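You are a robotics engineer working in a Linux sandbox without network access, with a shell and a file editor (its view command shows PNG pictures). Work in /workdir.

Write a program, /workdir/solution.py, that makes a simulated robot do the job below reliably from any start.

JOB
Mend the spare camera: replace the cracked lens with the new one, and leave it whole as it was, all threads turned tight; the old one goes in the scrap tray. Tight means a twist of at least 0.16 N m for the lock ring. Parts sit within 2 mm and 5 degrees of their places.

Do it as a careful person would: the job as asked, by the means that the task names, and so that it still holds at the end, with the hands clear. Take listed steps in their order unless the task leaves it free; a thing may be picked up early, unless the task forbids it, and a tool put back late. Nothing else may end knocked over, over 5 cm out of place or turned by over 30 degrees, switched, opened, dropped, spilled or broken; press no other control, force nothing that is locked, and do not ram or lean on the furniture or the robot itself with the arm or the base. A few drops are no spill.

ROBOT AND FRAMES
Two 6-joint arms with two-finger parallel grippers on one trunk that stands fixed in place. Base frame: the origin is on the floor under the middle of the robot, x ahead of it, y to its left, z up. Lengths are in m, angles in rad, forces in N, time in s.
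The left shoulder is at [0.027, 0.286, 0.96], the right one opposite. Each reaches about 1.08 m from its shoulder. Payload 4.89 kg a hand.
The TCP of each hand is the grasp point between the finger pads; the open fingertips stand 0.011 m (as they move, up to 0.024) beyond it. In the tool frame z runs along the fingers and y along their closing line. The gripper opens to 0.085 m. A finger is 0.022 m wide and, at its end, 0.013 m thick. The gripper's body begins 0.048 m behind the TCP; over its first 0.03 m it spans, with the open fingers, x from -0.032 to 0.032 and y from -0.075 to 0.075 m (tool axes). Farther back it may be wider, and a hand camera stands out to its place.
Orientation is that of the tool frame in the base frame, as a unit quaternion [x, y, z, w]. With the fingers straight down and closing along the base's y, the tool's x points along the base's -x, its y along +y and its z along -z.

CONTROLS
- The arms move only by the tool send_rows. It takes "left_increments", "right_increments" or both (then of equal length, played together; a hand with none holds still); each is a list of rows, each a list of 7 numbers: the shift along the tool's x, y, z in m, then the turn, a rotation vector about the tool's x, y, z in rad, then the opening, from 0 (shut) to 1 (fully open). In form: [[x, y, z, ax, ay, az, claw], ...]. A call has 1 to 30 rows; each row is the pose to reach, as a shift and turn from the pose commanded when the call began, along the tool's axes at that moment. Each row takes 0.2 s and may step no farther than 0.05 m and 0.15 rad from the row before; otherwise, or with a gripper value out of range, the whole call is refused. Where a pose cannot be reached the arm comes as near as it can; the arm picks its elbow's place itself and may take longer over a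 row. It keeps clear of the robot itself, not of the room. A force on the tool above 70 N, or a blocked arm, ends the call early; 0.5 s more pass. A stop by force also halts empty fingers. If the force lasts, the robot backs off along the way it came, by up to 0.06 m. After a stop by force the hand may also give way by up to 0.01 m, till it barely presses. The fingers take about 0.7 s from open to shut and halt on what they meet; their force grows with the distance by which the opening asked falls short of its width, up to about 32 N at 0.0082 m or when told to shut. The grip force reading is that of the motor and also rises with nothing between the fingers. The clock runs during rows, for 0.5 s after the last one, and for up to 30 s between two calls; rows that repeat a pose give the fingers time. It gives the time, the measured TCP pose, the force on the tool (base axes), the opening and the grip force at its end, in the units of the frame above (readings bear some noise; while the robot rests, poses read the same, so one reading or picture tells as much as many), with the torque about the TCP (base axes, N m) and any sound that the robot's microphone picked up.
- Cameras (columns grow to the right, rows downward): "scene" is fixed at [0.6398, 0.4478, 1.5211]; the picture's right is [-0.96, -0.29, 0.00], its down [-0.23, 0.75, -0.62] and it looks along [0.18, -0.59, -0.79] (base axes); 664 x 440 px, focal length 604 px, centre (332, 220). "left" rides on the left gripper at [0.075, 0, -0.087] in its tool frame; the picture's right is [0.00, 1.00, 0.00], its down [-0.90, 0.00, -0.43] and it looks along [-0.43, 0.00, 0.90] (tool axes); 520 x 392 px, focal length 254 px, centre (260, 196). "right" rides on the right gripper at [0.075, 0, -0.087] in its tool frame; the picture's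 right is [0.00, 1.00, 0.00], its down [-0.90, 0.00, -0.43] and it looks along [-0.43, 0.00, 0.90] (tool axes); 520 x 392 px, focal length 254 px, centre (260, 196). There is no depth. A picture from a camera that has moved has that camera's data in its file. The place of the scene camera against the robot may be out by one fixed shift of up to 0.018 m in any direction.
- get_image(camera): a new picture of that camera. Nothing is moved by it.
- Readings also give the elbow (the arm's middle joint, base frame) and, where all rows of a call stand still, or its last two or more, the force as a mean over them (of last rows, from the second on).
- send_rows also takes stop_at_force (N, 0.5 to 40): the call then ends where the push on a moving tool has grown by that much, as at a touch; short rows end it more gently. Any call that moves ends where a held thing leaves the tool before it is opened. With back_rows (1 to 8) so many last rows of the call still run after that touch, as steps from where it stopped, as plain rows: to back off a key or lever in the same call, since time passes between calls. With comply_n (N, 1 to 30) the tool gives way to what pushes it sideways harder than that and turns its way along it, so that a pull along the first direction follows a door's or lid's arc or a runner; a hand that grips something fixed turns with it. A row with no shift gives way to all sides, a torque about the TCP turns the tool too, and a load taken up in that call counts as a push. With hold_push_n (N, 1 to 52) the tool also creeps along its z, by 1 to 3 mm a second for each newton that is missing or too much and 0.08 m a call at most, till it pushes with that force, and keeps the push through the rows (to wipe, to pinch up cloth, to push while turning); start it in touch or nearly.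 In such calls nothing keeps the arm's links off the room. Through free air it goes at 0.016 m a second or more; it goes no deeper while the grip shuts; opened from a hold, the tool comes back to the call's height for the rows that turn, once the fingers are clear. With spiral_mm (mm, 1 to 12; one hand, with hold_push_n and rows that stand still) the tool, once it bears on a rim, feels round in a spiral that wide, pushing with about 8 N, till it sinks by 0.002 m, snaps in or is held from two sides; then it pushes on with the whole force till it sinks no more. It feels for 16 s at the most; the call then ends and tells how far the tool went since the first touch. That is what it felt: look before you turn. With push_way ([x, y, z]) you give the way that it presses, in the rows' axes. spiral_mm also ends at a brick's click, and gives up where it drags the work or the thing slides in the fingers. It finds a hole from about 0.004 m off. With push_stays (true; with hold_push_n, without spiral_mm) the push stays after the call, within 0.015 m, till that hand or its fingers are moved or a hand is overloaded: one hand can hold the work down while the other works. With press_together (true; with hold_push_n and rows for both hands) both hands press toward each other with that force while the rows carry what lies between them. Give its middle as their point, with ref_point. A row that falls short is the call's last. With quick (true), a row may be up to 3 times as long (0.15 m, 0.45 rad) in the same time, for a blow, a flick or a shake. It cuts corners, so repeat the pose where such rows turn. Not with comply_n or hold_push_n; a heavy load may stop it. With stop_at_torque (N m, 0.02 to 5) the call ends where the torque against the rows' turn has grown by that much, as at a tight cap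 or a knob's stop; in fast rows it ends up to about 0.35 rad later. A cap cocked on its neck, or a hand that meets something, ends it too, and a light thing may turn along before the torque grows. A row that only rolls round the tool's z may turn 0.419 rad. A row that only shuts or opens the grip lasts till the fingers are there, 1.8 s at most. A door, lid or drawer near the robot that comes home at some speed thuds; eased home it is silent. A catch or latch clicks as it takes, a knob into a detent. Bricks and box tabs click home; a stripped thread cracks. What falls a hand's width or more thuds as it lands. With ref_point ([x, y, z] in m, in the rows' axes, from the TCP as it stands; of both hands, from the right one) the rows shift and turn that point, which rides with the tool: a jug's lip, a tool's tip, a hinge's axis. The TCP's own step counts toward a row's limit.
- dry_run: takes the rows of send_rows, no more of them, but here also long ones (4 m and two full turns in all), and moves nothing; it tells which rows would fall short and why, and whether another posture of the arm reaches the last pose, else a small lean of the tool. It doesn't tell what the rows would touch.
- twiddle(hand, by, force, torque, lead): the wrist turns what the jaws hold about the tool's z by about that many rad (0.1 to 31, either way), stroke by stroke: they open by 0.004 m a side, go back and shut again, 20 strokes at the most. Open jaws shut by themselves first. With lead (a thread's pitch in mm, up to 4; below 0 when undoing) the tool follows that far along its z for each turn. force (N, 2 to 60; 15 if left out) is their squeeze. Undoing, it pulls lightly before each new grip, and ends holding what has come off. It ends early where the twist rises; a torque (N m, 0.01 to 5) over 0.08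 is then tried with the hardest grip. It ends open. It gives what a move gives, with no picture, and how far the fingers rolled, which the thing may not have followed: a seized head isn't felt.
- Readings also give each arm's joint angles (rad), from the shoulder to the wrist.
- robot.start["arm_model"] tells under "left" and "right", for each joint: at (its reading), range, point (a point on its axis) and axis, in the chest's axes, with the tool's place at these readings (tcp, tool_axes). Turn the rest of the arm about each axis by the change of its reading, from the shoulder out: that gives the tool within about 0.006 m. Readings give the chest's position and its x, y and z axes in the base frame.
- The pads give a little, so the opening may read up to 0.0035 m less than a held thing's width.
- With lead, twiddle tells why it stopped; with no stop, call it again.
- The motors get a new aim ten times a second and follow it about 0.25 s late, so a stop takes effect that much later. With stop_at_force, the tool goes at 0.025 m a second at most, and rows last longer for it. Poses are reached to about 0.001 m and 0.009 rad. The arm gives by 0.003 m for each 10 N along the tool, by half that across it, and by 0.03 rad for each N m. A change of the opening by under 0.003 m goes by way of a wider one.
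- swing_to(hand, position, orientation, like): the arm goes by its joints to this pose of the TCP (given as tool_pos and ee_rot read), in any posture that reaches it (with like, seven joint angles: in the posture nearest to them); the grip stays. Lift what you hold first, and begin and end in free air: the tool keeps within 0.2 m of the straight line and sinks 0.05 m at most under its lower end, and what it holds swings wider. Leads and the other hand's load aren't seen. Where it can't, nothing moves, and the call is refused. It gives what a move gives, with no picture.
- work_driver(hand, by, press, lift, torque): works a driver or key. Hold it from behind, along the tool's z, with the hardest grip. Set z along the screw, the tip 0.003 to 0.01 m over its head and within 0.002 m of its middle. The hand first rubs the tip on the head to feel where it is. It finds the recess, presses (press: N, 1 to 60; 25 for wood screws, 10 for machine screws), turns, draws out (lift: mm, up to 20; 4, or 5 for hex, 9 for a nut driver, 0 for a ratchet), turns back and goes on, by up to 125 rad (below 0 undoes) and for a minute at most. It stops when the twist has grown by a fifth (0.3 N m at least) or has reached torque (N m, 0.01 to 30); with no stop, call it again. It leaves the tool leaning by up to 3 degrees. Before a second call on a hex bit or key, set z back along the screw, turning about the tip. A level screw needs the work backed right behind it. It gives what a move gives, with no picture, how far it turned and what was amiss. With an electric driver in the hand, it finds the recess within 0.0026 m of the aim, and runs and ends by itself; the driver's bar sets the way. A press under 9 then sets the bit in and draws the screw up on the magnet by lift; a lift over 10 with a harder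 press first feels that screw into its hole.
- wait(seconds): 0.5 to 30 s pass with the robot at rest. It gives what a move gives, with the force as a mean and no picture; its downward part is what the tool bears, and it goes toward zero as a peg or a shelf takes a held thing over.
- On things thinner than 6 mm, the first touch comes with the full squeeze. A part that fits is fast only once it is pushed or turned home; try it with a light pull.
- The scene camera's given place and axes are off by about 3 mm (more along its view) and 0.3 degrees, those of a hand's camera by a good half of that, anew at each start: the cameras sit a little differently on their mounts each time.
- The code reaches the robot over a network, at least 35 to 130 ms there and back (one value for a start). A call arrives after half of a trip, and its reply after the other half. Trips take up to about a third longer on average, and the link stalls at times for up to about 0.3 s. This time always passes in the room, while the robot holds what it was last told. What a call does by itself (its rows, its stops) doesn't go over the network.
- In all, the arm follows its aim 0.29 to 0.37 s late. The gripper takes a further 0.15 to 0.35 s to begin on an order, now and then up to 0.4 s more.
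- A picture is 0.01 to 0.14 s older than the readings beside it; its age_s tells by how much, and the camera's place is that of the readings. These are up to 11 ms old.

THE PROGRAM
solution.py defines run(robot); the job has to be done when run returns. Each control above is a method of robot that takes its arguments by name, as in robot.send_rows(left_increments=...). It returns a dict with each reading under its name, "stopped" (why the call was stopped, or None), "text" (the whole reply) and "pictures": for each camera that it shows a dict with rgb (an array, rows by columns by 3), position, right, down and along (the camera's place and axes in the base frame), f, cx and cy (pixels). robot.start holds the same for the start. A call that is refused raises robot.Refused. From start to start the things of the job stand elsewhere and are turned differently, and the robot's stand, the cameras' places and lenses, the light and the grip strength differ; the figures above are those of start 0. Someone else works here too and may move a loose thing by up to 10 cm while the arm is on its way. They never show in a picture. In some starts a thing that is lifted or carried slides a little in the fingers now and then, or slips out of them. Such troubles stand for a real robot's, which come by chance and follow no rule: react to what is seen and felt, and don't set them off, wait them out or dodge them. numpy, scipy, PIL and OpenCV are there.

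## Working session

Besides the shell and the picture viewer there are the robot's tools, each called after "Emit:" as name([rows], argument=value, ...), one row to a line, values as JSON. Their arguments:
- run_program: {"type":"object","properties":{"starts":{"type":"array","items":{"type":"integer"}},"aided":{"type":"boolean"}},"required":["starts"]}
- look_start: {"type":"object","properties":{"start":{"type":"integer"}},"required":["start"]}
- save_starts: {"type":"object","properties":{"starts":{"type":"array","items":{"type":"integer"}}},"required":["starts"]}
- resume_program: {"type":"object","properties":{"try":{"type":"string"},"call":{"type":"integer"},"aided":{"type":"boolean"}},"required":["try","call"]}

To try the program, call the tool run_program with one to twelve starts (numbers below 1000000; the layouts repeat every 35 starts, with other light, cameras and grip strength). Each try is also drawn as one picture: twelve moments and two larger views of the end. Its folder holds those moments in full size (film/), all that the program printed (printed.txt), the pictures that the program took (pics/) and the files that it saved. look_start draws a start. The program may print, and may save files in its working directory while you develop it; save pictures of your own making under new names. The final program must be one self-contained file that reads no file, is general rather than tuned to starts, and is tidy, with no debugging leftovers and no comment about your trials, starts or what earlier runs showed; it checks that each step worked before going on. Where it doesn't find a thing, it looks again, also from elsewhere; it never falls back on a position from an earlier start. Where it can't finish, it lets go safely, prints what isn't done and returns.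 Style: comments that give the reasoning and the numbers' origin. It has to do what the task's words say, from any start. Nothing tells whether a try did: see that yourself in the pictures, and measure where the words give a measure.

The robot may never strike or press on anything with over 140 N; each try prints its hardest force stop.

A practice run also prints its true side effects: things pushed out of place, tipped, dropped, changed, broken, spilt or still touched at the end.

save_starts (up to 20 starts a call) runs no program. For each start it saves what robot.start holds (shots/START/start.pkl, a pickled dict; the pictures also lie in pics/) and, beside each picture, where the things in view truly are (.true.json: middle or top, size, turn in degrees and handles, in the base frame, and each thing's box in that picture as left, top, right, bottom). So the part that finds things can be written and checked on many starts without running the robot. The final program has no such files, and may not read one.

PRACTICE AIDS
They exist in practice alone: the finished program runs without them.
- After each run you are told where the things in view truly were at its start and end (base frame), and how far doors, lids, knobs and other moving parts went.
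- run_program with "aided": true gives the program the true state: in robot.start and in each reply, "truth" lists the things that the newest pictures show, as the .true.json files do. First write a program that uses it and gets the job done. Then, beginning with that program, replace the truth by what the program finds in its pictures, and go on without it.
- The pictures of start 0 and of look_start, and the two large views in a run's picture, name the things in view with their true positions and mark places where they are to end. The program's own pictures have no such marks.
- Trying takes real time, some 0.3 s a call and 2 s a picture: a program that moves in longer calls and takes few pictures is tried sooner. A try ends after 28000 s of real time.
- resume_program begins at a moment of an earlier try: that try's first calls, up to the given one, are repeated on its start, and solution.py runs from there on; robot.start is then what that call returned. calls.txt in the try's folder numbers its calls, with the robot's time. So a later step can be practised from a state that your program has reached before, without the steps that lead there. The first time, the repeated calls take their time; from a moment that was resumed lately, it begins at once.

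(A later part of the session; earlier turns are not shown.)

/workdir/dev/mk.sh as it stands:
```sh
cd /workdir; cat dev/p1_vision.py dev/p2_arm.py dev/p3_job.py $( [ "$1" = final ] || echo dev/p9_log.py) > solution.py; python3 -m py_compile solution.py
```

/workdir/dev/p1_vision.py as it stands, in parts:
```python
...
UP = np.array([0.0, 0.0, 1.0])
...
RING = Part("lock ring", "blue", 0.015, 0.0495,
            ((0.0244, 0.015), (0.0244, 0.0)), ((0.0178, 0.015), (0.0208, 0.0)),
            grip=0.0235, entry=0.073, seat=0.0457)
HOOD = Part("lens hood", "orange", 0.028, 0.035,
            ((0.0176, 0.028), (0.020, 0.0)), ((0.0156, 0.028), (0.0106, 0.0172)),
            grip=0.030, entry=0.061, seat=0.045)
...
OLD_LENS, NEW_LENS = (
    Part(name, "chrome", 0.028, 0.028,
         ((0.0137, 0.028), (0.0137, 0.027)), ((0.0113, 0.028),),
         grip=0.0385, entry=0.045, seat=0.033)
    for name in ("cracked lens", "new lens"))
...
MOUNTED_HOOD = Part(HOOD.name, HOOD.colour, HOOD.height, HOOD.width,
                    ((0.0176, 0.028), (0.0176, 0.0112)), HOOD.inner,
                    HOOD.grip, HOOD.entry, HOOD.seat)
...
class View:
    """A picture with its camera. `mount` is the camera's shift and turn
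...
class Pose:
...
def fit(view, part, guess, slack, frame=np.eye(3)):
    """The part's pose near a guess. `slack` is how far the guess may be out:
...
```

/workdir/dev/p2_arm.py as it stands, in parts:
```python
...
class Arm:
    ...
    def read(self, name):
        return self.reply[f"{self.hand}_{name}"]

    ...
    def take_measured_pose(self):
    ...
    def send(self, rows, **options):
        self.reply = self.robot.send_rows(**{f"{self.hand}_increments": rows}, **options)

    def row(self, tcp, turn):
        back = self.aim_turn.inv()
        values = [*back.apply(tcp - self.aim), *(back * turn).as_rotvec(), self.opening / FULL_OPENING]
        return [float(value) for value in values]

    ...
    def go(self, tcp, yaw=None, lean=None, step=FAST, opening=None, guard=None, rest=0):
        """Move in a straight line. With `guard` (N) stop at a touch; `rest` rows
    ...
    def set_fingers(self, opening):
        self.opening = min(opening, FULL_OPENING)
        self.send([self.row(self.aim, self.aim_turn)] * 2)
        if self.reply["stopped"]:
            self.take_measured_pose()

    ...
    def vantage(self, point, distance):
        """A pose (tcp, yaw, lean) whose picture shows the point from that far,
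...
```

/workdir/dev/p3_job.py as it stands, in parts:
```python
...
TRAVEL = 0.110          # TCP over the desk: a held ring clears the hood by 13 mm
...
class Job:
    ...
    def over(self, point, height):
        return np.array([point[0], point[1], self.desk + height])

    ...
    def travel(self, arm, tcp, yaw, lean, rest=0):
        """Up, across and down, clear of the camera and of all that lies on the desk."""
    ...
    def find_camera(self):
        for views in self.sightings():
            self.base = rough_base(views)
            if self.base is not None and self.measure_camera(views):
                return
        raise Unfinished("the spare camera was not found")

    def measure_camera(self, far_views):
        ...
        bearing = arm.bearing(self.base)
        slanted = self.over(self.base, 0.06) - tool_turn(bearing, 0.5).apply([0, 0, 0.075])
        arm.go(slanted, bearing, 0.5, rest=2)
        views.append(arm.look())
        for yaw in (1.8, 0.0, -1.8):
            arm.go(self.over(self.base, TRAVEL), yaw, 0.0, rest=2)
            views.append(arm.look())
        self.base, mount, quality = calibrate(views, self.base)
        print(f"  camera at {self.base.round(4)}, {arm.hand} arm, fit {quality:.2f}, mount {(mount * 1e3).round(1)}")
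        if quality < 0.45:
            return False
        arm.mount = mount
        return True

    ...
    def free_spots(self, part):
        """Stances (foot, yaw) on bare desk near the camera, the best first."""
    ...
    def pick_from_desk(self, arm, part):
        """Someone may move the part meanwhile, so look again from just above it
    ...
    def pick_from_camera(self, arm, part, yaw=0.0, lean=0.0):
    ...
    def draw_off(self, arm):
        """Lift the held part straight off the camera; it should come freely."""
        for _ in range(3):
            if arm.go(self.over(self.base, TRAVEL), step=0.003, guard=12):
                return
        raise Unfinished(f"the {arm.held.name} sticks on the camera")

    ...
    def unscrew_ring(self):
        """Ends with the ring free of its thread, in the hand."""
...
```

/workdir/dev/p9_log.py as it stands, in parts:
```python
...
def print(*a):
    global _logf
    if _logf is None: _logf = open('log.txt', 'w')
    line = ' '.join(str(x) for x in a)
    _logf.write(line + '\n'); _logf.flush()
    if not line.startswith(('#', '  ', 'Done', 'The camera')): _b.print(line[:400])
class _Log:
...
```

Emit:
run_program(starts=[6,10,13], aided=true)

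```text
start 6: the program ran to its end; ended at 493 s after 176 calls; force stops 0; side effects: camera ring is still touched; picture: runs/018_start6/film.png
truly, at the start (base frame, m): new lens middle [0.927, -0.235, 0.764], turned -6.0 degrees; lens hood middle [0.88, -0.14, 0.809], turned -90.0 degrees; lock ring middle [0.88, -0.14, 0.799], turned -90.0 degrees; cracked lens middle [0.88, -0.14, 0.797], turned -90.0 degrees; scrap tray top [0.91, 0.03, 0.754], turned -90.0 degrees
truly, at the end (base frame, m): new lens middle [0.927, -0.235, 0.764], turned -6.0 degrees; lens hood middle [0.88, -0.14, 0.809], turned -76.0 degrees; lock ring middle [0.884, -0.14, 0.844], turned -88.0 degrees; scrap tray top [0.91, 0.03, 0.754], turned -90.0 degrees; scrap tray middle [0.91, 0.03, 0.761], turned -90.0 degrees; computer mouse middle [1.07, -0.315, 0.769], turned -82.0 degrees; keyboard middle [1.11, -0.01, 0.763], turned -87.0 degrees; servo battery box middle [1.175, -0.345, 0.76], turned -90.0 degrees
(0.1, 3) -5.2,-4.8,-2.9,0.7,7.5>20 t0.01 | 0.4,0.3,1.0,1.0,10.0>20 t0.02 | -4.9,-5.1,-3.3,-1.5,1.4>21 t-0.00 | 0.6,0.4,0.5,0.2,3.9>18 t0.01
(0.16, 3) 0.2,1.3,2.4,7.2,11.0>18 t0.02 | -0.3,0.2,0.0,-0.2,6.5>18 t0.03 | 0.8,1.8,1.9,3.7,10.3>20 t-0.00 | 0.9,1.1,0.7,4.3,8.7>20 t0.01
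(0.1, 5) 0.6,1.0,13.1,20.2>20 t0.02 | 0.3,0.7,0.5,4.8,12.2>20 t0.02 | -0.3,0.0,-0.1,5.3,9.4>20 t-0.00 | 1.0,0.5,3.8,11.2>21 t0.02
(0.22, 3) 3.1,6.3,12.5>20 t0.01 | 1.1,1.0,0.6,0.2,6.8>19 t0.01 | -3.3,0.8,3.7,11.4>20 t0.01 | -3.0,-2.4,-2.2,3.9,7.9>20 t0.02

start 10: the program crashed; ended at 422 s after 154 calls; force stops 0; side effects: camera ring is still touched; picture: runs/018_start10/film.png
truly, at the start (base frame, m): new lens middle [0.888, -0.249, 0.764], turned -157.0 degrees; lens hood middle [0.83, -0.04, 0.809], turned -90.0 degrees; lock ring middle [0.83, -0.04, 0.799], turned -90.0 degrees; cracked lens middle [0.83, -0.04, 0.797], turned -90.0 degrees; scrap tray top [0.86, 0.13, 0.754], turned -90.0 degrees
truly, at the end (base frame, m): new lens middle [0.888, -0.249, 0.764], turned -157.0 degrees; lens hood middle [0.829, -0.045, 0.812], turned -99.0 degrees; lock ring middle [0.826, -0.05, 0.829], turned -106.0 degrees; cracked lens middle [0.83, -0.042, 0.8], turned -81.0 degrees; scrap tray top [0.86, 0.13, 0.754], turned -90.0 degrees; scrap tray middle [0.86, 0.13, 0.761], turned -90.0 degrees; computer mouse middle [1.02, -0.215, 0.769], turned -82.0 degrees; keyboard middle [1.06, 0.09, 0.763], turned -87.0 degrees
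Traceback (most recent call last):
  File "solution.py", line 1182, in run
    arm.go(tcp_for(job.over(job.base, RING.seat + 0.0077 - 0.003), l), step=0.0012, guard=TOUCH)
    ~~~~~~^^^^^^^^^^^^^^^^^^^^^^^^^^^^^^^^^^^^^^^^^^^^^^^^^^^^^^^^^^^^^^^^^^^^^^^^^^^^^^^^^^^^^^
  File "solution.py", line 579, in go
    self.check_hold()
    ~~~~~~~~~~~~~~~^^
  File "solution.py", line 560, in check_hold
    raise Dropped(part.name)
<run_path>.Dropped: lock ring

start 13: the program ran to its end; ended at 490 s after 181 calls; force stops 0; side effects: camera ring is still touched; picture: runs/018_start13/film.png
truly, at the start (base frame, m): new lens middle [0.762, -0.134, 0.764], turned -28.0 degrees; lens hood middle [0.78, -0.04, 0.809], turned -90.0 degrees; lock ring middle [0.78, -0.04, 0.799], turned -90.0 degrees; cracked lens middle [0.78, -0.04, 0.797], turned -90.0 degrees; scrap tray top [0.769, 0.053, 0.757], turned 171.0 degrees; scrap tray middle [0.769, 0.053, 0.764], turned 171.0 degrees
truly, at the end (base frame, m): new lens middle [0.762, -0.134, 0.764], turned -28.0 degrees; lens hood middle [0.781, -0.04, 0.809], turned -85.0 degrees; lock ring middle [0.783, -0.04, 0.842], turned -78.0 degrees; cracked lens middle [0.78, -0.04, 0.797], turned -94.0 degrees; scrap tray top [0.769, 0.053, 0.757], turned 171.0 degrees; scrap tray middle [0.769, 0.053, 0.764], turned 171.0 degrees; computer mouse middle [0.97, -0.215, 0.769], turned -82.0 degrees; keyboard middle [1.01, 0.09, 0.763], turned -87.0 degrees
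(0.1, 3) -0.0,0.1,-0.2,-0.3,2.8>20 t-0.00 | 0.3,0.4,0.2,-0.0,4.1>20 t0.02 | -5.3,-5.3,-3.8,6.1,13.1>20 t0.00 | 0.6,0.9,2.1,9.8,13.9>20 t0.17
(0.16, 3) 1.4,1.7,3.0,6.0,10.6>18 t-0.01 | 0.9,1.7,1.7,1.5,4.4>20 t0.00 | 1.6,1.9,1.6,4.1,8.5>21 t0.00 | 1.7,2.5,3.1,3.0,6.6>20 t0.16
(0.1, 5) 0.0,0.0,0.7,2.3,11.1>20 t-0.01 | 0.1,0.4,-0.0,0.1,0.3>0 t0.00 | -0.1,-0.1,-0.6,-1.0,1.4>18 t0.00 | -4.8,-4.4,-0.8,-1.0,0.1>0 t0.15
(0.22, 3) 2.1,2.2,2.1,3.7,0.2>0 t-0.01 | 2.3,2.5,2.5,2.4,8.3>21 t0.00 | -2.2,-2.1,-2.2,3.6,0.1>4 t0.01 | 2.0,2.5,2.2,4.3,8.5>20 t0.14
```

```bash
cd /workdir && tail -n 22 runs/018_start10/log.txt | cut -c1-200; echo; sed -n '/^#11[0-9] /,/^#15[0-9]/p' runs/018_start13/log.txt | cut -c1-170 | head -52
```

```text
#135 se r t383 829.6,-38.9,860.6 F-0,0,0 w49.3 sf12 
#136 se r t384 830.2,-40.2,859.9 F-0,-0,0 w49.3  
#137 pic r H[0.831,-0.04,0.811] t6 y-99.0 rel[0.8,0.2,-48.9] R[0.835,-0.04,0.835] t5 y-99.0 rel[4.8,0.2,-24.9]
  held lock ring [ 6.3  0.2 -9.2] [-0.079  0.011  0.997] 0.97
#138 se r t386 821.2,-38.9,855.2 F-0,0,-1 w49.3 sf3.0 
#139 se r t388 821.0,-39.3,848.0 F0,1,0 w49.3 sf2 row 9: TOUCH
#140 se r t390 822.9,-39.2,847.7 F-1,-1,3 w49.3 push3 
#141 se r t393 825.0,-39.3,847.9 F-1,-2,2 w49.3 push3 
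#142 se r t395 827.0,-39.0,846.6 F0,-0,1 w49.3 push3 
#143 se r t398 825.8,-39.9,838.8 F-0,0,0 w49.3 push2 
#144 se r t401 826.5,-40.0,829.2 F0,0,0 w49.3 sf3.0 row 11: TOUCH
#145 se r t404 829.2,-40.3,861.0 F-0,-0,-0 w49.3 sf12 
#146 se r t405 830.6,-40.6,861.3 F1,-0,-0 w49.3  
#147 pic r H[0.831,-0.04,0.809] t0 y-95.0 R[0.836,-0.04,0.835] t5 y-99.0 rel[5.4,0.6,-26.3]
  held lock ring [  6.6   0.3 -10.2] [-0.085  0.005  0.996] 0.99
#148 se r t407 824.7,-40.6,858.3 F0,-1,0 w49.3 sf3.0 row 4: TOUCH
#149 se r t410 821.7,-41.4,849.4 F0,-1,1 w49.3 sf2 row 12: TOUCH
#150 se r t412 823.5,-41.2,849.5 F-1,1,2 w49.3 push3 
#151 se r t415 824.7,-41.1,849.7 F-2,0,3 w49.3 push3 
#152 se r t418 826.6,-32.6,854.8 F-0,4,2 w10.9 push3 row 8: the held thing left the tool; the commanded pose is now the measured one
#153 se r t421 827.9,-31.8,855.4 F2,4,1 w10.3 push2 
#154 se r t422 828.0,-30.7,854.0 F0,3,0 w10.3 sf3.0 row 5: TOUCH

#110 se r t338 775.2,-40.1,820.5 F0,-0,1 w49.1 sf3.0 row 8: TOUCH
#111 se r t341 779.6,-40.7,861.2 F0,-0,-0 w49.1 sf12 
#112 se r t342 779.7,-40.7,861.2 F0,0,-1 w49.1  
#113 pic r R[0.785,-0.041,0.844] t0 y-78.0 rel[5.3,-0.3,-17.2]
  held lock ring [ 5.3  0.1 -1.9] [-0.001 -0.     1.   ] 0.87
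#114 se r t344 770.6,-39.5,845.6 F1,0,0 w49.1 sf3.0 
#115 se r t347 771.1,-39.6,838.4 F-0,0,1 w49.1 sf2 row 10: TOUCH
#116 se r t349 772.6,-39.9,838.1 F0,-1,2 w49.1 push3 
#117 se r t352 775.1,-39.9,838.4 F-1,-2,3 w49.1 push3 
#118 se r t354 775.8,-39.5,835.9 F-5,-0,2 w49.1 push3 
#119 se r t357 774.8,-40.1,832.6 F1,0,-0 w49.1 push2 
#120 se r t360 775.0,-40.2,820.5 F0,0,1 w49.1 sf3.0 row 12: TOUCH
#121 se r t363 779.8,-40.9,860.7 F-0,1,1 w49.1 sf12 
#122 se r t364 780.4,-40.0,860.3 F0,0,-0 w49.1  
#123 pic r R[0.785,-0.04,0.843] t0 y-78.0 rel[4.6,0.0,-17.3]
  held lock ring [ 5.4  0.3 -1.6] [-0.004 -0.004  1.   ] 0.9
#124 se r t367 771.2,-41.3,845.8 F1,0,-0 w49.1 sf3.0 
#125 se r t369 770.5,-41.1,840.2 F2,1,-0 w49.1 sf2 row 8: TOUCH
#126 se r t371 772.1,-40.9,840.2 F-2,1,6 w49.1 push5 
#127 se r t374 774.2,-40.3,840.7 F-3,1,4 w49.1 push5 
#128 se r t376 776.3,-40.3,841.1 F-2,2,3 w49.1 push5 
#129 se r t379 774.9,-40.1,839.3 F-0,0,0 w49.1 push2 
#130 se r t383 774.2,-39.9,822.7 F0,-1,0 w49.1 sf3.0 row 17: TOUCH
#131 se r t386 780.0,-40.5,859.8 F-0,1,-1 w49.1 sf12 
#132 se r t387 780.1,-40.4,861.0 F0,1,0 w49.1  
#133 pic r R[0.786,-0.04,0.844] t1 y-78.0 rel[5.9,0.4,-17.0]
  held lock ring [ 5.9  0.2 -1.9] [-0.01   0.005  1.   ] 0.91
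#134 se r t390 767.7,-40.1,845.6 F0,1,1 w49.1 sf3.0 
#135 se r t392 767.6,-40.7,841.7 F1,-0,1 w49.1 sf2 row 8: TOUCH
#136 se r t394 769.1,-40.4,841.6 F-1,0,2 w49.1 push3 
#137 se r t396 771.3,-40.7,841.7 F-1,-0,2 w49.1 push3 
#138 se r t399 773.3,-40.2,835.9 F-1,-0,1 w49.1 push3 
#139 se r t401 775.5,-39.7,841.0 F0,-1,5 w49.1 push2 
#140 se r t403 775.8,-40.1,837.2 F-1,0,-1 w49.1 sf3.0 row 6: TOUCH
#141 se r t406 778.9,-40.7,860.3 F0,0,-0 w49.1 sf12 
#142 se r t407 779.4,-39.9,860.3 F-0,-0,0 w49.1  
#143 pic r R[0.785,-0.04,0.843] t10 y-78.0 rel[5.6,-0.1,-17.3]
  held lock ring [ 7.3  0.2 -1. ] [-0.166  0.013  0.986] 0.91
#144 se r t409 772.9,-39.2,847.4 F0,-0,-0 w49.1 sf3.0 
#145 se r t412 773.0,-40.0,840.0 F-1,-1,0 w49.1 sf2 row 11: TOUCH
#146 se r t414 774.6,-39.9,839.7 F-1,1,4 w49.1 push3 
#147 se r t416 777.0,-39.8,838.5 F1,0,-0 w49.1 push3 
#148 se r t419 777.4,-40.0,830.8 F-5,-1,2 w49.1 push3 
#149 se r t421 777.5,-41.0,827.1 F0,-0,-1 w49.1 push2 
#150 se r t423 777.3,-40.1,821.2 F-0,0,1 w49.1 sf3.0 row 7: TOUCH
```

```bash
cd /workdir && ls runs/015_start5/pics | head -8; sed -n '/^def load/,/^$/p' dev/fit0.py; cat > dev/held_stats.py <<'EOF'
import re, glob, sys, json, numpy as np, dataclasses
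from PIL import Image
exec(open('dev/p1_vision.py').read())
def load(png):
    d = json.load(open(png[:-4] + '.json')); d['rgb'] = np.array(Image.open(png).convert('RGB')); return d
cases = []
for f in sorted(glob.glob('runs/015_*/log.txt')):
    L = open(f).read().split('\n'); d = f[:-8]
    m = [l for l in L if 'camera at' in l][0]
    mount = np.array([float(x) for x in re.search(r'mount \[(.*)\]', m).group(1).split()]) / 1e3
    for i, l in enumerate(L):
        if l.startswith('  held'):
            name = l.split('[')[0][7:].strip(); k = {'lock ring':'R','lens hood':'H','new lens':'N','cracked lens':'C'}[name]
            t = re.search(k + r'\[([^\]]*)\] t(\d+)', L[i-1])
            if not t or int(t.group(2)) > 1: continue
            n = int(L[i-1].split()[0][1:])
            png = glob.glob('%s/pics/%03d_*.png' % (d, n))
            cases.append((k, png[0] if png else None, mount, np.array(eval('[' + t.group(1) + ']'))))
print(len(cases), cases[0][1])
def test(k, part):
    E = []
    for kk, png, mount, c in cases:
        if kk != k: continue
        v = View(load(png), mount); true = Pose(c - UP * part.height / 2, UP)
        a = fit(v, part, true, (0.004, 0.004, 0.004, 0.01, 0.08)); b = fit(v, part, true, (0.004, 0.004, 0.0002, 0.005, 0.005))
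        E.append([*(a.foot - true.foot) * 1e3, a.axis[0] * 100, a.quality, *(b.foot - true.foot)[:2] * 1e3, b.quality])
    E = np.array(E); print(k, len(E), 'mean', E.mean(0).round(2), 'sd', E.std(0).round(2))
test('R', RING); test('H', HOOD); test('N', NEW_LENS); test('C', OLD_LENS)
for o, i in ((0.0135, 0.0111), (0.0133, 0.011), (0.0137, 0.0109)):
    p = dataclasses.replace(NEW_LENS, outer=((o, 0.028), (o, 0.027)), inner=((i, 0.028),)); print(o, i); test('N', p)
EOF
python3 dev/held_stats.py
```

```text
000_left.json
000_left.png
000_right.json
000_right.png
000_scene.json
000_scene.png
004_right.json
004_right.png
def load(f):
    d=json.load(open(f[:-4]+'.json')); d['rgb']=np.array(Image.open(f).convert('RGB')); return d
class View:
    def __init__(s,p):
        s.rgb=p['rgb'].astype(np.float32); s.pos=np.array(p['position']); s.ax=np.array([p['right'],p['down'],p['along']]); s.f=p['f']; s.c=np.array([p['cx'],p['cy']])-0.5
    def project(s,P,m):
        q=((P-s.pos)@s.ax.T-m[:3])@Rot.from_rotvec(m[3:6]).as_matrix()
        return s.f*q[...,:2]/q[...,2:]+s.c
A=np.linspace(0,2*np.pi,72,endpoint=False); U=np.c_[np.cos(A),np.sin(A),0*A]
def circ(c,r,z): return c+U*r+[0,0,z]
def edges(v,m,c,outer,inner,chan,rng,use):
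    out=[]
    po=[v.project(circ(c,*k),m) for k in outer]; pi=[v.project(circ(c,*k),m) for k in inner]
    hull=cv2.convexHull(np.vstack(po).astype(np.float32))
    for side,L in ((1,po),(-1,pi)):
        for j,uv in enumerate(L):
            if (side,j) not in use: continue
            t=np.roll(uv,-1,0)-np.roll(uv,1,0); n=np.c_[t[:,1],-t[:,0]]; n/=np.linalg.norm(n,axis=1)[:,None]
            if np.sum(n*(uv-uv.mean(0)))<0: n=-n
            if side==1: ok=[cv2.pointPolygonTest(hull,tuple(map(float,p)),True)<0.01 for p in uv]
            else: ok=[all(cv2.pointPolygonTest(o.astype(np.float32),tuple(map(float,p)),True)>-0.01 for o in L) for p in uv]
            n=n*side
            ss=np.arange(-rng-1,rng+1.01,0.25)
            X=uv[:,None]+ss[None,:,None]*n[:,None]
            pr=map_coordinates(chan,[X[...,1],X[...,0]],order=1)
            g=pr[:,:-8]-pr[:,8:]; k=g.argmax(1)
            for i in range(len(uv)):
                if ok[i] and 0<k[i]<g.shape[1]-1 and g[i,k[i]]>20:
                    w=np.clip(g[i]-0.6*g[i,k[i]],0,None); w[np.abs(np.arange(len(w))-k[i])>6]=0
                    d=(w*ss[4:-4]).sum()/w.sum()
                    out.append((side,j,i,*(uv[i]+d*n[i]),*n[i]))
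    return np.array(out)
if __name__=='__main__':
    r4='runs/004_start4/pics/%03d_right.png'; r5='runs/005_start4/pics/%03d_right.png'; r6='runs/006_start4/pics/%03d_right.png'
    # poses: 0 hood on camera, 1 ring on camera, 2 ring parked, 3 hood parked, 4 lens in the socket, 5 new lens, 6 lens in tray
    P=np.array([[.73,-.04,.795],[.73,-.04,.7912],[.64,-.04,.75],[.64,-.131,.75],[.73,-.04,.783],[.724,-.151,.75],[.7615,.13,.754]])
    D={'h':np.array([[.0176,.028],[.02,0],[.0163,.028],[.0115,.017]]),'r':np.array([[.025,.015],[.025,0],[.0183,.015],[.0215,0]]),'l':np.array([[.014,.028],[.014,.026],[.0115,.028],[.0115,.027]])}
    allu={(1,0),(1,1),(-1,0),(-1,1)}
    obs=[(r4%k,0,'h',{(1,0)}) for k in (2,4,7,10,13,16,19,22)]+[(r4%k,1,'r',{(1,1)}) for k in (2,4)]+[(r5%k,0,'h',allu) for k in (41,43,49)]+[(r5%45,0,'h',{(1,0),(1,1)})]+[(r5%k,2,'r',allu) for k in (39,41)]+[(r6%67,2,'r',allu)]+[(r6%k,3,'h',allu) for k in (65,67)]+[(r6%k,4,'l',allu) for k in (69,75)]+[(r6%67,5,'l',allu)]+[(r6%k,6,'l',allu) for k in (89,91)]
    V=[View(load(o[0])) for o in obs]
    x=np.r_[np.zeros(6),P[:,:2].ravel(),D['h'].ravel(),D['r'].ravel(),D['l'].ravel(),0,0,0]; x0=x.copy()
    def un(x): return x[:6],np.c_[x[6:20].reshape(-1,2),P[:,2]],{k:x[20+8*i:28+8*i].reshape(4,2) for i,k in enumerate('hrl')},dict(zip('hrl',x[44:]))
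    for rng in (6,3,2,2):
        m,Q,DD,b=un(x); E=[]
        for v,(f,pi,k,use) in zip(V,obs):
            ch={'h':v.rgb[...,0]-v.rgb[...,2],'r':v.rgb[...,2]-v.rgb[...,0],'l':v.rgb.mean(2)}[k]
            E.append(edges(v,m,Q[pi],DD[k][:2],DD[k][2:],ch,rng,use))
        def res(x,split=False):
            m,Q,DD,b=un(x); R=[]
            for v,(f,pi,k,use),e in zip(V,obs,E):
                d=DD[k][(e[:,1]+2*(e[:,0]<0)).astype(int)]
                X=Q[pi]+U[e[:,2].astype(int)]*d[:,:1]+np.c_[0*d[:,0],0*d[:,0],d[:,1]]
                R.append(((v.project(X,m)-e[:,3:5])*e[:,5:7]).sum(1)+b[k])
            if split: return R
            sig=np.r_[[.003]*3,[.004]*3,[.003]*14,[.001,1e-5,.001,1e-4,.001,1e-4,.002,.002]*1,[.001,1e-5,.001,1e-4,.001,1e-4,.002,1e-4],[.001,1e-5,.001,.002,.001,1e-4,.002,.002],[.5]*3]
            return np.r_[np.concatenate(R),0.3*(x-x0)/sig]
        x=least_squares(res,x,loss='soft_l1',f_scale=0.3,x_scale=np.r_[[1e-3]*44,1,1,1]).x
    m,Q,DD,b=un(x); np.set_printoptions(suppress=True,precision=2)
    print('mount',m*1e3); print(Q*1e3); print({k:(v*1e3).tolist() for k,v in DD.items()} and {k:np.round(v*1e3,2).tolist() for k,v in DD.items()},b)
    for o,r in zip(obs,res(x,True)): print(o[0][-30:],o[2],len(r),'med %.2f mad %.2f'%(np.median(r),np.median(abs(r))))
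67 NoneTraceback (most recent call last):
  File "/workdir/dev/held_stats.py", line 28, in <module>
    test('R', RING); test('H', HOOD); test('N', NEW_LENS); test('C', OLD_LENS)
    ~~~~^^^^^^^^^^^
  File "/workdir/dev/held_stats.py", line 24, in test
    v = View(load(png), mount); true = Pose(c - UP * part.height / 2, UP)
             ~~~~^^^^^
  File "/workdir/dev/held_stats.py", line 5, in load
    d = json.load(open(png[:-4] + '.json')); d['rgb'] = np.array(Image.open(png).convert('RGB')); return d
                       ~~~^^^^^
TypeError: 'NoneType' object is not subscriptable
```

```bash
cd /workdir && grep -m3 " pic " runs/015_start5/log.txt | cut -c1-30; sed -i "s/(d, n))/(d, n + 1))/" dev/held_stats.py && python3 dev/held_stats.py
```

```text
#3 pic r N[0.84,-0.259,0.764] 
#6 pic r 
#8 pic r 
67 NoneTraceback (most recent call last):
  File "/workdir/dev/held_stats.py", line 28, in <module>
    test('R', RING); test('H', HOOD); test('N', NEW_LENS); test('C', OLD_LENS)
    ~~~~^^^^^^^^^^^
  File "/workdir/dev/held_stats.py", line 24, in test
    v = View(load(png), mount); true = Pose(c - UP * part.height / 2, UP)
             ~~~~^^^^^
  File "/workdir/dev/held_stats.py", line 5, in load
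    d = json.load(open(png[:-4] + '.json')); d['rgb'] = np.array(Image.open(png).convert('RGB')); return d
                       ~~~^^^^^
TypeError: 'NoneType' object is not subscriptable
```

```bash
cd /workdir && ls runs/015_start5/pics | grep png | tr '\n' ' '; echo; grep " pic " runs/015_start5/log.txt | cut -d' ' -f1 | tr '\n' ' '; echo; head -8 runs/015_start5/calls.txt | cut -c1-120
```

```text
000_left.png 000_right.png 000_scene.png 004_right.png 007_right.png 009_right.png 012_right.png 014_right.png 017_right.png 019_right.png 022_right.png 024_right.png 037_right.png 044_right.png 046_right.png 048_right.png 057_right.png 064_right.png 072_right.png 079_right.png 081_right.png 084_right.png 088_right.png 090_right.png 093_right.png 096_right.png 100_right.png 109_right.png 111_right.png 114_right.png 117_right.png 121_right.png 129_right.png 131_right.png 134_right.png 136_right.png 141_right.png 150_right.png 160_right.png 
#3 #6 #8 #10 #12 #14 #16 #18 #20 #29 #35 #37 #39 #46 #52 #59 #65 #67 #70 #73 #75 #78 #80 #84 #92 #94 #97 #99 #103 #110 #112 #115 #117 #121 #129 #137 
1 2.6 s send_rows
2 5.3 s send_rows
3 5.3 s get_image
4 6.3 s send_rows
5 7.8 s send_rows
6 7.8 s get_image
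7 10.1 s send_rows
8 10.2 s get_image
```

```bash
cd /workdir && python3 - <<'EOF'
s=open('dev/held_stats.py').read()
s=s.replace("png = glob.glob('%s/pics/%03d_*.png' % (d, n + 1))","png = [[p for p in sorted(glob.glob(d + '/pics/*.png')) if '/000_' not in p][sum(' pic ' in x for x in L[:i-1])]]")
open('dev/held_stats.py','w').write(s)
EOF
python3 dev/held_stats.py
```

```text
67 runs/015_start10/pics/035_right.png
R 22 mean [ 0.28 -0.02 -0.69 -0.33  0.92  0.19 -0.02  0.92] sd [0.41 0.36 0.62 0.63 0.06 0.36 0.36 0.06]
H 23 mean [ 0.48  0.17 -1.26  0.03  0.8   0.28  0.14  0.8 ] sd [0.76 0.48 0.68 1.28 0.06 0.66 0.46 0.06]
N 11 mean [ 2.1   0.17 -2.3  -2.53  0.89  0.72  0.15  0.89] sd [0.58 0.37 0.41 0.55 0.03 0.41 0.39 0.03]
C 11 mean [ 1.87 -0.31 -1.45 -2.28  0.92  1.05 -0.26  0.92] sd [0.68 0.85 1.61 1.22 0.04 0.35 0.76 0.04]
0.0135 0.0111
N 11 mean [ 0.89  0.16 -0.72 -2.51  0.89 -0.07  0.14  0.89] sd [0.58 0.36 0.43 0.47 0.03 0.53 0.38 0.03]
0.0133 0.011
N 11 mean [ 0.04  0.17  0.46 -2.64  0.89 -0.15  0.14  0.89] sd [0.59 0.37 0.42 0.58 0.04 0.59 0.39 0.03]
0.0137 0.0109
N 11 mean [ 0.48  0.07 -0.68 -1.55  0.84 -0.36  0.09  0.83] sd [0.59 0.35 0.53 0.83 0.06 0.52 0.37 0.07]
```

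```bash
cd /workdir && python3 - <<'EOF'
s=open('dev/held_stats.py').read()
s=s[:s.index("test('R', RING)")]+'''
for o, i, h in ((0.0134, 0.011, 0.0265), (0.0134, 0.011, 0.026), (0.0133, 0.011, 0.026)):
    p = dataclasses.replace(NEW_LENS, outer=((o, 0.028), (o, h)), inner=((i, 0.028),)); print(o, i, h); test('N', p); test('C', p)
for a,b,c,d in ((0.0175,0.0198,0.0155,0.0105),(0.0174,0.020,0.0154,0.0106),(0.0175,0.0195,0.0156,0.0106)):
    print(a,b,c,d); test('H', dataclasses.replace(HOOD, outer=((a,0.028),(b,0.0)), inner=((c,0.028),(d,0.0172))))
test('R', dataclasses.replace(RING, outer=((0.0243,0.015),(0.0243,0)), inner=((0.0177,0.015),(0.0207,0))))
'''
exec(s)
EOF
```

```text
67 runs/015_start10/pics/035_right.png
0.0134 0.011 0.0265
N 11 mean [ 0.21  0.16  0.01 -1.84  0.89 -0.15  0.14  0.88] sd [0.59 0.36 0.42 0.42 0.02 0.61 0.38 0.02]
C 11 mean [ 0.02 -0.21  0.65 -1.6   0.92 -0.2  -0.2   0.92] sd [0.8  0.76 1.55 1.29 0.05 0.47 0.75 0.04]
0.0134 0.011 0.026
N 11 mean [ 0.18  0.16 -0.06 -1.33  0.87 -0.17  0.14  0.87] sd [0.58 0.37 0.45 0.5  0.03 0.56 0.38 0.03]
C 11 mean [ 0.13 -0.23  0.46 -1.15  0.91 -0.09 -0.2   0.91] sd [0.83 0.76 1.51 1.57 0.06 0.4  0.74 0.06]
0.0133 0.011 0.026
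N 11 mean [-0.1   0.18  0.35 -1.35  0.88 -0.21  0.15  0.89] sd [0.59 0.36 0.43 0.48 0.02 0.59 0.39 0.02]
C 11 mean [-0.24 -0.2   0.91 -1.12  0.91 -0.28 -0.19  0.91] sd [0.86 0.78 1.55 1.4  0.05 0.57 0.75 0.04]
0.0175 0.0198 0.0155 0.0105
H 23 mean [-0.03  0.17 -0.59 -0.06  0.81 -0.2   0.15  0.81] sd [0.77 0.47 0.67 1.25 0.06 0.61 0.46 0.05]
0.0174 0.02 0.0154 0.0106
H 23 mean [ 0.36  0.16 -0.91 -0.78  0.8   0.12  0.16  0.8 ] sd [0.75 0.47 0.67 1.41 0.06 0.59 0.46 0.06]
0.0175 0.0195 0.0156 0.0106
H 23 mean [-0.54  0.18 -0.27  1.02  0.8  -0.65  0.15  0.8 ] sd [0.94 0.47 0.8  1.29 0.06 0.69 0.45 0.06]
R 22 mean [ 0.03 -0.04 -0.35 -0.55  0.92 -0.04 -0.03  0.92] sd [0.4  0.34 0.62 0.63 0.06 0.36 0.34 0.06]
```

```bash
cd /workdir && python3 - <<'EOF'
s=open('dev/p1_vision.py').read()
s=s.replace("((0.0244, 0.015), (0.0244, 0.0)), ((0.0178, 0.015), (0.0208, 0.0))","((0.0243, 0.015), (0.0243, 0.0)), ((0.0177, 0.015), (0.0207, 0.0))")
s=s.replace("((0.0176, 0.028), (0.020, 0.0)), ((0.0156, 0.028), (0.0106, 0.0172))","((0.0175, 0.028), (0.0198, 0.0)), ((0.0155, 0.028), (0.0105, 0.0172))")
s=s.replace("((0.0137, 0.028), (0.0137, 0.027)), ((0.0113, 0.028),)","((0.0134, 0.028), (0.0134, 0.0265)), ((0.011, 0.028),)")
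s=s.replace("((0.0176, 0.028), (0.0176, 0.0112))","((0.0175, 0.028), (0.0175, 0.0112))")
open('dev/p1_vision.py','w').write(s)
EOF
cat > dev/t11.py <<'EOF'

def run(robot):
    robot = _Log(robot)
    job = Job(robot)
    job.find_camera(); arm = job.arm
    rng = np.random.default_rng(int(job.base[0] * 1e6))
    def drop(spot, near=False):
        part = arm.held
        a = rng.uniform(0, 6.28); d = np.array([np.cos(a), np.sin(a), 0])
        if near:
            job.travel(arm, job.over(job.base + d * rng.uniform(0.004, 0.035), TRAVEL), 0.0, 0.0)
            arm.held = None; arm.set_fingers(0.085)
        else:
            job.travel(arm, job.over(spot - d * 0.06, TRAVEL), 0.0, 0.0)
            arm.held = None
            rows = []
            for i in range(5):
                arm.opening = 0.0 if i < 1 else 0.085
                rows.append(arm.row(arm.aim + d * 0.02 * (i + 1), arm.aim_turn))
            arm.send(rows); arm.take_measured_pose()
        robot.wait(seconds=3)
        p, y, l = arm.vantage(job.base if near else spot, 0.33)
        arm.go(p, y, l, rest=1)
        rep = robot.get_image(camera=arm.hand)
        t = [x for x in rep['truth'] if x['name'] == part.name]
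        if not t:
            t = [x for x in robot.get_image(camera='scene')['truth'] if x['name'] == part.name]
        ref = job.base if near else spot
        print('DROP', part.name, 'near' if near else '', (np.round((np.array(t[0]['centre']) - ref) * 1e3).tolist(), t[0]['tilt']) if t else None)
        if t: job.last_seen[part.name] = np.array(t[0]['centre'])
        return t and t[0]['tilt'] < 5 and t[0]['centre'][2] < 0.768
    for part in (RING, HOOD, OLD_LENS):
        spots = job.free_spots(part)
        if part is RING: job.unscrew_ring(); job.draw_off(arm)
        else: job.pick_from_camera(arm, part)
        for i in range(3):
            if not drop(spots[0][0], near=i == 2): break
            if i < 2:
                try: job.pick_from_desk(arm, part)
                except Exception as e: print('ERR', e); break
        else:
            continue
        if i == 2 and part is RING and np.linalg.norm(job.last_seen[part.name][:2] - job.base[:2]) < 0.03: break
EOF
cat dev/p1_vision.py dev/p2_arm.py dev/p3_job.py dev/p9_log.py dev/t11.py > solution.py
```

```text
(no output)
```

Emit:
run_program(starts=[5,9,11,16,17,18], aided=true)

```text
start 5: the program ran to its end; ended at 344 s after 148 calls; force stops 0; side effects: none; picture: runs/019_start5/film.png
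truly, at the start (base frame, m): new lens middle [0.84, -0.259, 0.764], turned -92.0 degrees; lens hood middle [0.78, -0.09, 0.809], turned -90.0 degrees; lock ring middle [0.78, -0.09, 0.799], turned -90.0 degrees; cracked lens middle [0.78, -0.09, 0.797], turned -90.0 degrees; scrap tray top [0.728, -0.241, 0.754], turned 77.0 degrees; scrap tray middle [0.728, -0.241, 0.761], turned 77.0 degrees
truly, at the end (base frame, m): new lens middle [0.84, -0.259, 0.764], turned -92.0 degrees; lens hood middle [0.853, -0.027, 0.769], turned 3.0 degrees; lock ring middle [0.648, -0.102, 0.757], turned 161.0 degrees; cracked lens middle [0.938, -0.209, 0.764], turned 97.0 degrees; scrap tray top [0.728, -0.241, 0.754], turned 77.0 degrees; scrap tray middle [0.728, -0.241, 0.761], turned 77.0 degrees; computer mouse middle [0.97, -0.265, 0.769], turned -82.0 degrees; keyboard middle [1.01, 0.04, 0.763], turned -87.0 degrees; servo battery box middle [1.075, -0.295, 0.76], turned -90.0 degrees
DROP lock ring  ([-23.0, 1.0, 7.0], 0)
DROP lock ring  ([20.0, 18.0, 7.0], 0)
DROP lock ring near ([-132.0, -12.0, 7.0], 0)
DROP lens hood  ([-18.0, -60.0, 14.0], 0)
DROP lens hood  ([16.0, -24.0, 14.0], 0)
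DROP lens hood near ([73.0, 63.0, 19.0], 95)
DROP cracked lens  ([-22.0, 15.0, 14.0], 0)
DROP cracked lens  ([26.0, -3.0, 14.0], 0)
DROP cracked lens near ([158.0, -119.0, 14.0], 90)

start 9: the program ran to its end; ended at 354 s after 152 calls; force stops 0; side effects: none; picture: runs/019_start9/film.png
truly, at the start (base frame, m): new lens middle [0.829, -0.043, 0.764], turned -114.0 degrees; lens hood middle [0.73, 0.01, 0.809], turned -90.0 degrees; lock ring middle [0.73, 0.01, 0.799], turned -90.0 degrees; cracked lens middle [0.73, 0.01, 0.797], turned -90.0 degrees; scrap tray top [0.667, -0.109, 0.754], turned 104.0 degrees; scrap tray middle [0.667, -0.109, 0.761], turned 104.0 degrees
truly, at the end (base frame, m): new lens middle [0.829, -0.043, 0.764], turned -114.0 degrees; lens hood middle [0.831, 0.011, 0.764], turned 100.0 degrees; lock ring middle [0.665, 0.071, 0.757], turned 173.0 degrees; cracked lens middle [0.788, 0.058, 0.764], turned 9.0 degrees; scrap tray top [0.667, -0.109, 0.754], turned 104.0 degrees; scrap tray middle [0.667, -0.109, 0.761], turned 104.0 degrees; computer mouse middle [0.92, -0.165, 0.769], turned -82.0 degrees; keyboard middle [0.96, 0.14, 0.763], turned -87.0 degrees; servo battery box middle [1.025, -0.195, 0.76], turned -90.0 degrees
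DROP lock ring  ([14.0, 4.0, 7.0], 0)
DROP lock ring  ([-7.0, 7.0, 7.0], 0)
DROP lock ring near ([-65.0, 61.0, 7.0], 180)
DROP lens hood  ([-17.0, -19.0, 14.0], 0)
DROP lens hood  ([-4.0, 12.0, 14.0], 0)
DROP lens hood near ([101.0, 1.0, 14.0], 180)
DROP cracked lens  ([7.0, -23.0, 14.0], 0)
DROP cracked lens  ([12.0, -5.0, 14.0], 0)
DROP cracked lens near ([58.0, 48.0, 14.0], 180)

start 11: the program ran to its end; ended at 354 s after 150 calls; force stops 0; side effects: none; picture: runs/019_start11/film.png
truly, at the start (base frame, m): new lens middle [0.844, -0.249, 0.764], turned 152.0 degrees; lens hood middle [0.78, -0.09, 0.809], turned -90.0 degrees; lock ring middle [0.78, -0.09, 0.799], turned -90.0 degrees; cracked lens middle [0.78, -0.09, 0.797], turned -90.0 degrees; scrap tray top [0.81, 0.08, 0.754], turned -90.0 degrees; scrap tray middle [0.81, 0.08, 0.761], turned -90.0 degrees
truly, at the end (base frame, m): new lens middle [0.843, -0.249, 0.764], turned 152.0 degrees; lens hood middle [0.881, -0.258, 0.764], turned 154.0 degrees; lock ring middle [0.697, -0.108, 0.757], turned -25.0 degrees; cracked lens middle [0.791, -0.257, 0.764], turned 168.0 degrees; scrap tray top [0.81, 0.08, 0.754], turned -90.0 degrees; scrap tray middle [0.81, 0.08, 0.761], turned -90.0 degrees; computer mouse middle [0.97, -0.265, 0.769], turned -82.0 degrees; keyboard middle [1.01, 0.04, 0.763], turned -87.0 degrees; servo battery box middle [1.075, -0.295, 0.76], turned -90.0 degrees
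DROP lock ring  ([18.0, 22.0, 7.0], 0)
DROP lock ring  ([-25.0, -4.0, 7.0], 0)
DROP lock ring near ([-83.0, -18.0, 7.0], 180)
DROP lens hood  ([26.0, -9.0, 14.0], 0)
DROP lens hood  ([0.0, -33.0, 14.0], 0)
DROP lens hood near ([101.0, -168.0, 14.0], 180)
DROP cracked lens  ([6.0, -6.0, 14.0], 0)
DROP cracked lens  ([-18.0, -5.0, 14.0], 0)
DROP cracked lens near ([11.0, -167.0, 14.0], 90)

start 16: the program ran to its end; ended at 345 s after 148 calls; force stops 0; side effects: none; picture: runs/019_start16/film.png
truly, at the start (base frame, m): new lens middle [0.72, -0.224, 0.764], turned -149.0 degrees; lens hood middle [0.73, -0.09, 0.809], turned -90.0 degrees; lock ring middle [0.73, -0.09, 0.799], turned -90.0 degrees; cracked lens middle [0.73, -0.09, 0.797], turned -90.0 degrees; scrap tray top [0.76, 0.08, 0.754], turned -90.0 degrees; scrap tray middle [0.76, 0.08, 0.761], turned -90.0 degrees; computer mouse middle [0.92, -0.265, 0.769], turned -82.0 degrees; white wire middle [0.95, -0.5, 0.754]; red wire middle [0.988, -0.482, 0.754]; servo battery box middle [1.025, -0.295, 0.76], turned -90.0 degrees
truly, at the end (base frame, m): new lens middle [0.72, -0.224, 0.764], turned -149.0 degrees; lens hood middle [0.768, 0.105, 0.768], turned -97.0 degrees; lock ring middle [0.65, -0.077, 0.757], turned -100.0 degrees; cracked lens middle [0.74, -0.089, 0.809], turned -101.0 degrees; scrap tray top [0.76, 0.08, 0.754], turned -90.0 degrees; scrap tray middle [0.76, 0.08, 0.761], turned -90.0 degrees; computer mouse middle [0.92, -0.265, 0.769], turned -82.0 degrees; keyboard middle [0.96, 0.04, 0.763], turned -87.0 degrees; servo battery box middle [1.025, -0.295, 0.76], turned -90.0 degrees
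DROP lock ring  ([-12.0, -8.0, 7.0], 0)
DROP lock ring  ([-13.0, 2.0, 7.0], 0)
DROP lock ring near ([-80.0, 13.0, 7.0], 180)
DROP lens hood  ([27.0, -2.0, 14.0], 0)
DROP lens hood  ([22.0, -12.0, 14.0], 0)
DROP lens hood near ([38.0, 195.0, 18.0], 0)
DROP cracked lens  ([19.0, -3.0, 14.0], 0)
DROP cracked lens  ([-15.0, 13.0, 14.0], 0)
DROP cracked lens near ([10.0, 1.0, 59.0], 0)

start 17: the program ran to its end; ended at 296 s after 119 calls; force stops 0; side effects: none; picture: runs/019_start17/film.png
truly, at the start (base frame, m): new lens middle [0.84, -0.314, 0.764], turned -169.0 degrees; lens hood middle [0.83, -0.09, 0.809], turned -90.0 degrees; lock ring middle [0.83, -0.09, 0.799], turned -90.0 degrees; cracked lens middle [0.83, -0.09, 0.797], turned -90.0 degrees; scrap tray top [0.86, 0.08, 0.754], turned -90.0 degrees; scrap tray middle [0.86, 0.08, 0.761], turned -90.0 degrees
truly, at the end (base frame, m): new lens middle [0.84, -0.314, 0.764], turned -169.0 degrees; lens hood middle [0.716, -0.147, 0.764], turned -81.0 degrees; lock ring middle [0.819, -0.155, 0.761], turned 101.0 degrees; cracked lens middle [0.852, -0.116, 0.795], turned -85.0 degrees; scrap tray top [0.86, 0.08, 0.754], turned -90.0 degrees; scrap tray middle [0.86, 0.08, 0.761], turned -90.0 degrees; computer mouse middle [1.02, -0.265, 0.769], turned -82.0 degrees; keyboard middle [1.06, 0.04, 0.763], turned -87.0 degrees; servo battery box middle [1.125, -0.295, 0.76], turned -90.0 degrees
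DROP lock ring  ([-9.0, 63.0, 11.0], 171)
DROP lens hood  ([15.0, -8.0, 14.0], 0)
DROP lens hood  ([-1.0, 11.0, 14.0], 0)
DROP lens hood near ([-114.0, -57.0, 14.0], 180)
DROP cracked lens  ([3.0, -28.0, 14.0], 0)
DROP cracked lens  ([-14.0, 18.0, 14.0], 0)
DROP cracked lens near ([22.0, -26.0, 45.0], 0)

start 18: the program ran to its end; ended at 301 s after 119 calls; force stops 0; side effects: none; picture: runs/019_start18/film.png
truly, at the start (base frame, m): new lens middle [0.862, -0.282, 0.764], turned 131.0 degrees; lens hood middle [0.83, -0.14, 0.809], turned -90.0 degrees; lock ring middle [0.83, -0.14, 0.799], turned -90.0 degrees; cracked lens middle [0.83, -0.14, 0.797], turned -90.0 degrees; scrap tray top [0.86, 0.03, 0.754], turned -90.0 degrees; scrap tray middle [0.86, 0.03, 0.761], turned -90.0 degrees
truly, at the end (base frame, m): new lens middle [0.862, -0.282, 0.764], turned 131.0 degrees; lens hood middle [0.923, 0.031, 0.769], turned 131.0 degrees; lock ring middle [0.752, -0.109, 0.757], turned 29.0 degrees; cracked lens middle [0.729, -0.291, 0.764], turned -74.0 degrees; scrap tray top [0.86, 0.031, 0.754], turned -89.0 degrees; computer mouse middle [1.02, -0.315, 0.769], turned -82.0 degrees; scrap tray middle [0.86, 0.031, 0.761], turned -89.0 degrees; servo battery box middle [1.125, -0.345, 0.76], turned -90.0 degrees; keyboard middle [1.06, -0.01, 0.763], turned -87.0 degrees; white wire middle [1.05, -0.55, 0.754]
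DROP lock ring  ([29.0, 10.0, 7.0], 0)
DROP lock ring  ([6.0, 25.0, 7.0], 0)
DROP lock ring near ([-78.0, 31.0, 7.0], 0)
DROP lens hood  ([-3.0, -17.0, 14.0], 0)
DROP lens hood  ([-2.0, -1.0, 14.0], 0)
DROP lens hood near ([93.0, 171.0, 19.0], 95)
DROP cracked lens  ([-45.0, -23.0, 14.0], 91)
```

```bash
cd /workdir && cat dev/mont.py | head -20; python3 - <<'EOF'
import glob
from PIL import Image
fs=[[p for p in sorted(glob.glob(f'runs/019_start{s}/pics/*_right.png'))][-1] for s in (5,9,11,16,17,18)]
print(fs)
W=Image.new('RGB',(3*520,2*260))
for i,f in enumerate(fs): W.paste(Image.open(f).crop((0,0,520,260)),(520*(i%3),260*(i//3)))
W.save('dev/m.png')
EOF
```

```text
import sys
from PIL import Image, ImageDraw
out=sys.argv[1]; scale=float(sys.argv[2]); cols=int(sys.argv[3]); box=sys.argv[4]
fs=sys.argv[5:]
ims=[]
for f in fs:
    im=Image.open(f).convert('RGB')
    if box!='-': im=im.crop(tuple(map(int,box.split(','))))
    im=im.resize((int(im.width*scale),int(im.height*scale)),Image.BICUBIC)
    ImageDraw.Draw(im).text((3,3),'/'.join(f.split('/')[-3::2]),fill=(255,255,0))
    ims.append(im)
w=max(i.width for i in ims);h=max(i.height for i in ims)
W=Image.new('RGB',(w*cols,h*((len(ims)+cols-1)//cols)))
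for i,im in enumerate(ims): W.paste(im,(w*(i%cols),h*(i//cols)))
W.save(out)
['runs/019_start5/pics/170_right.png', 'runs/019_start9/pics/175_right.png', 'runs/019_start11/pics/172_right.png', 'runs/019_start16/pics/170_right.png', 'runs/019_start17/pics/138_right.png', 'runs/019_start18/pics/139_right.png']
```

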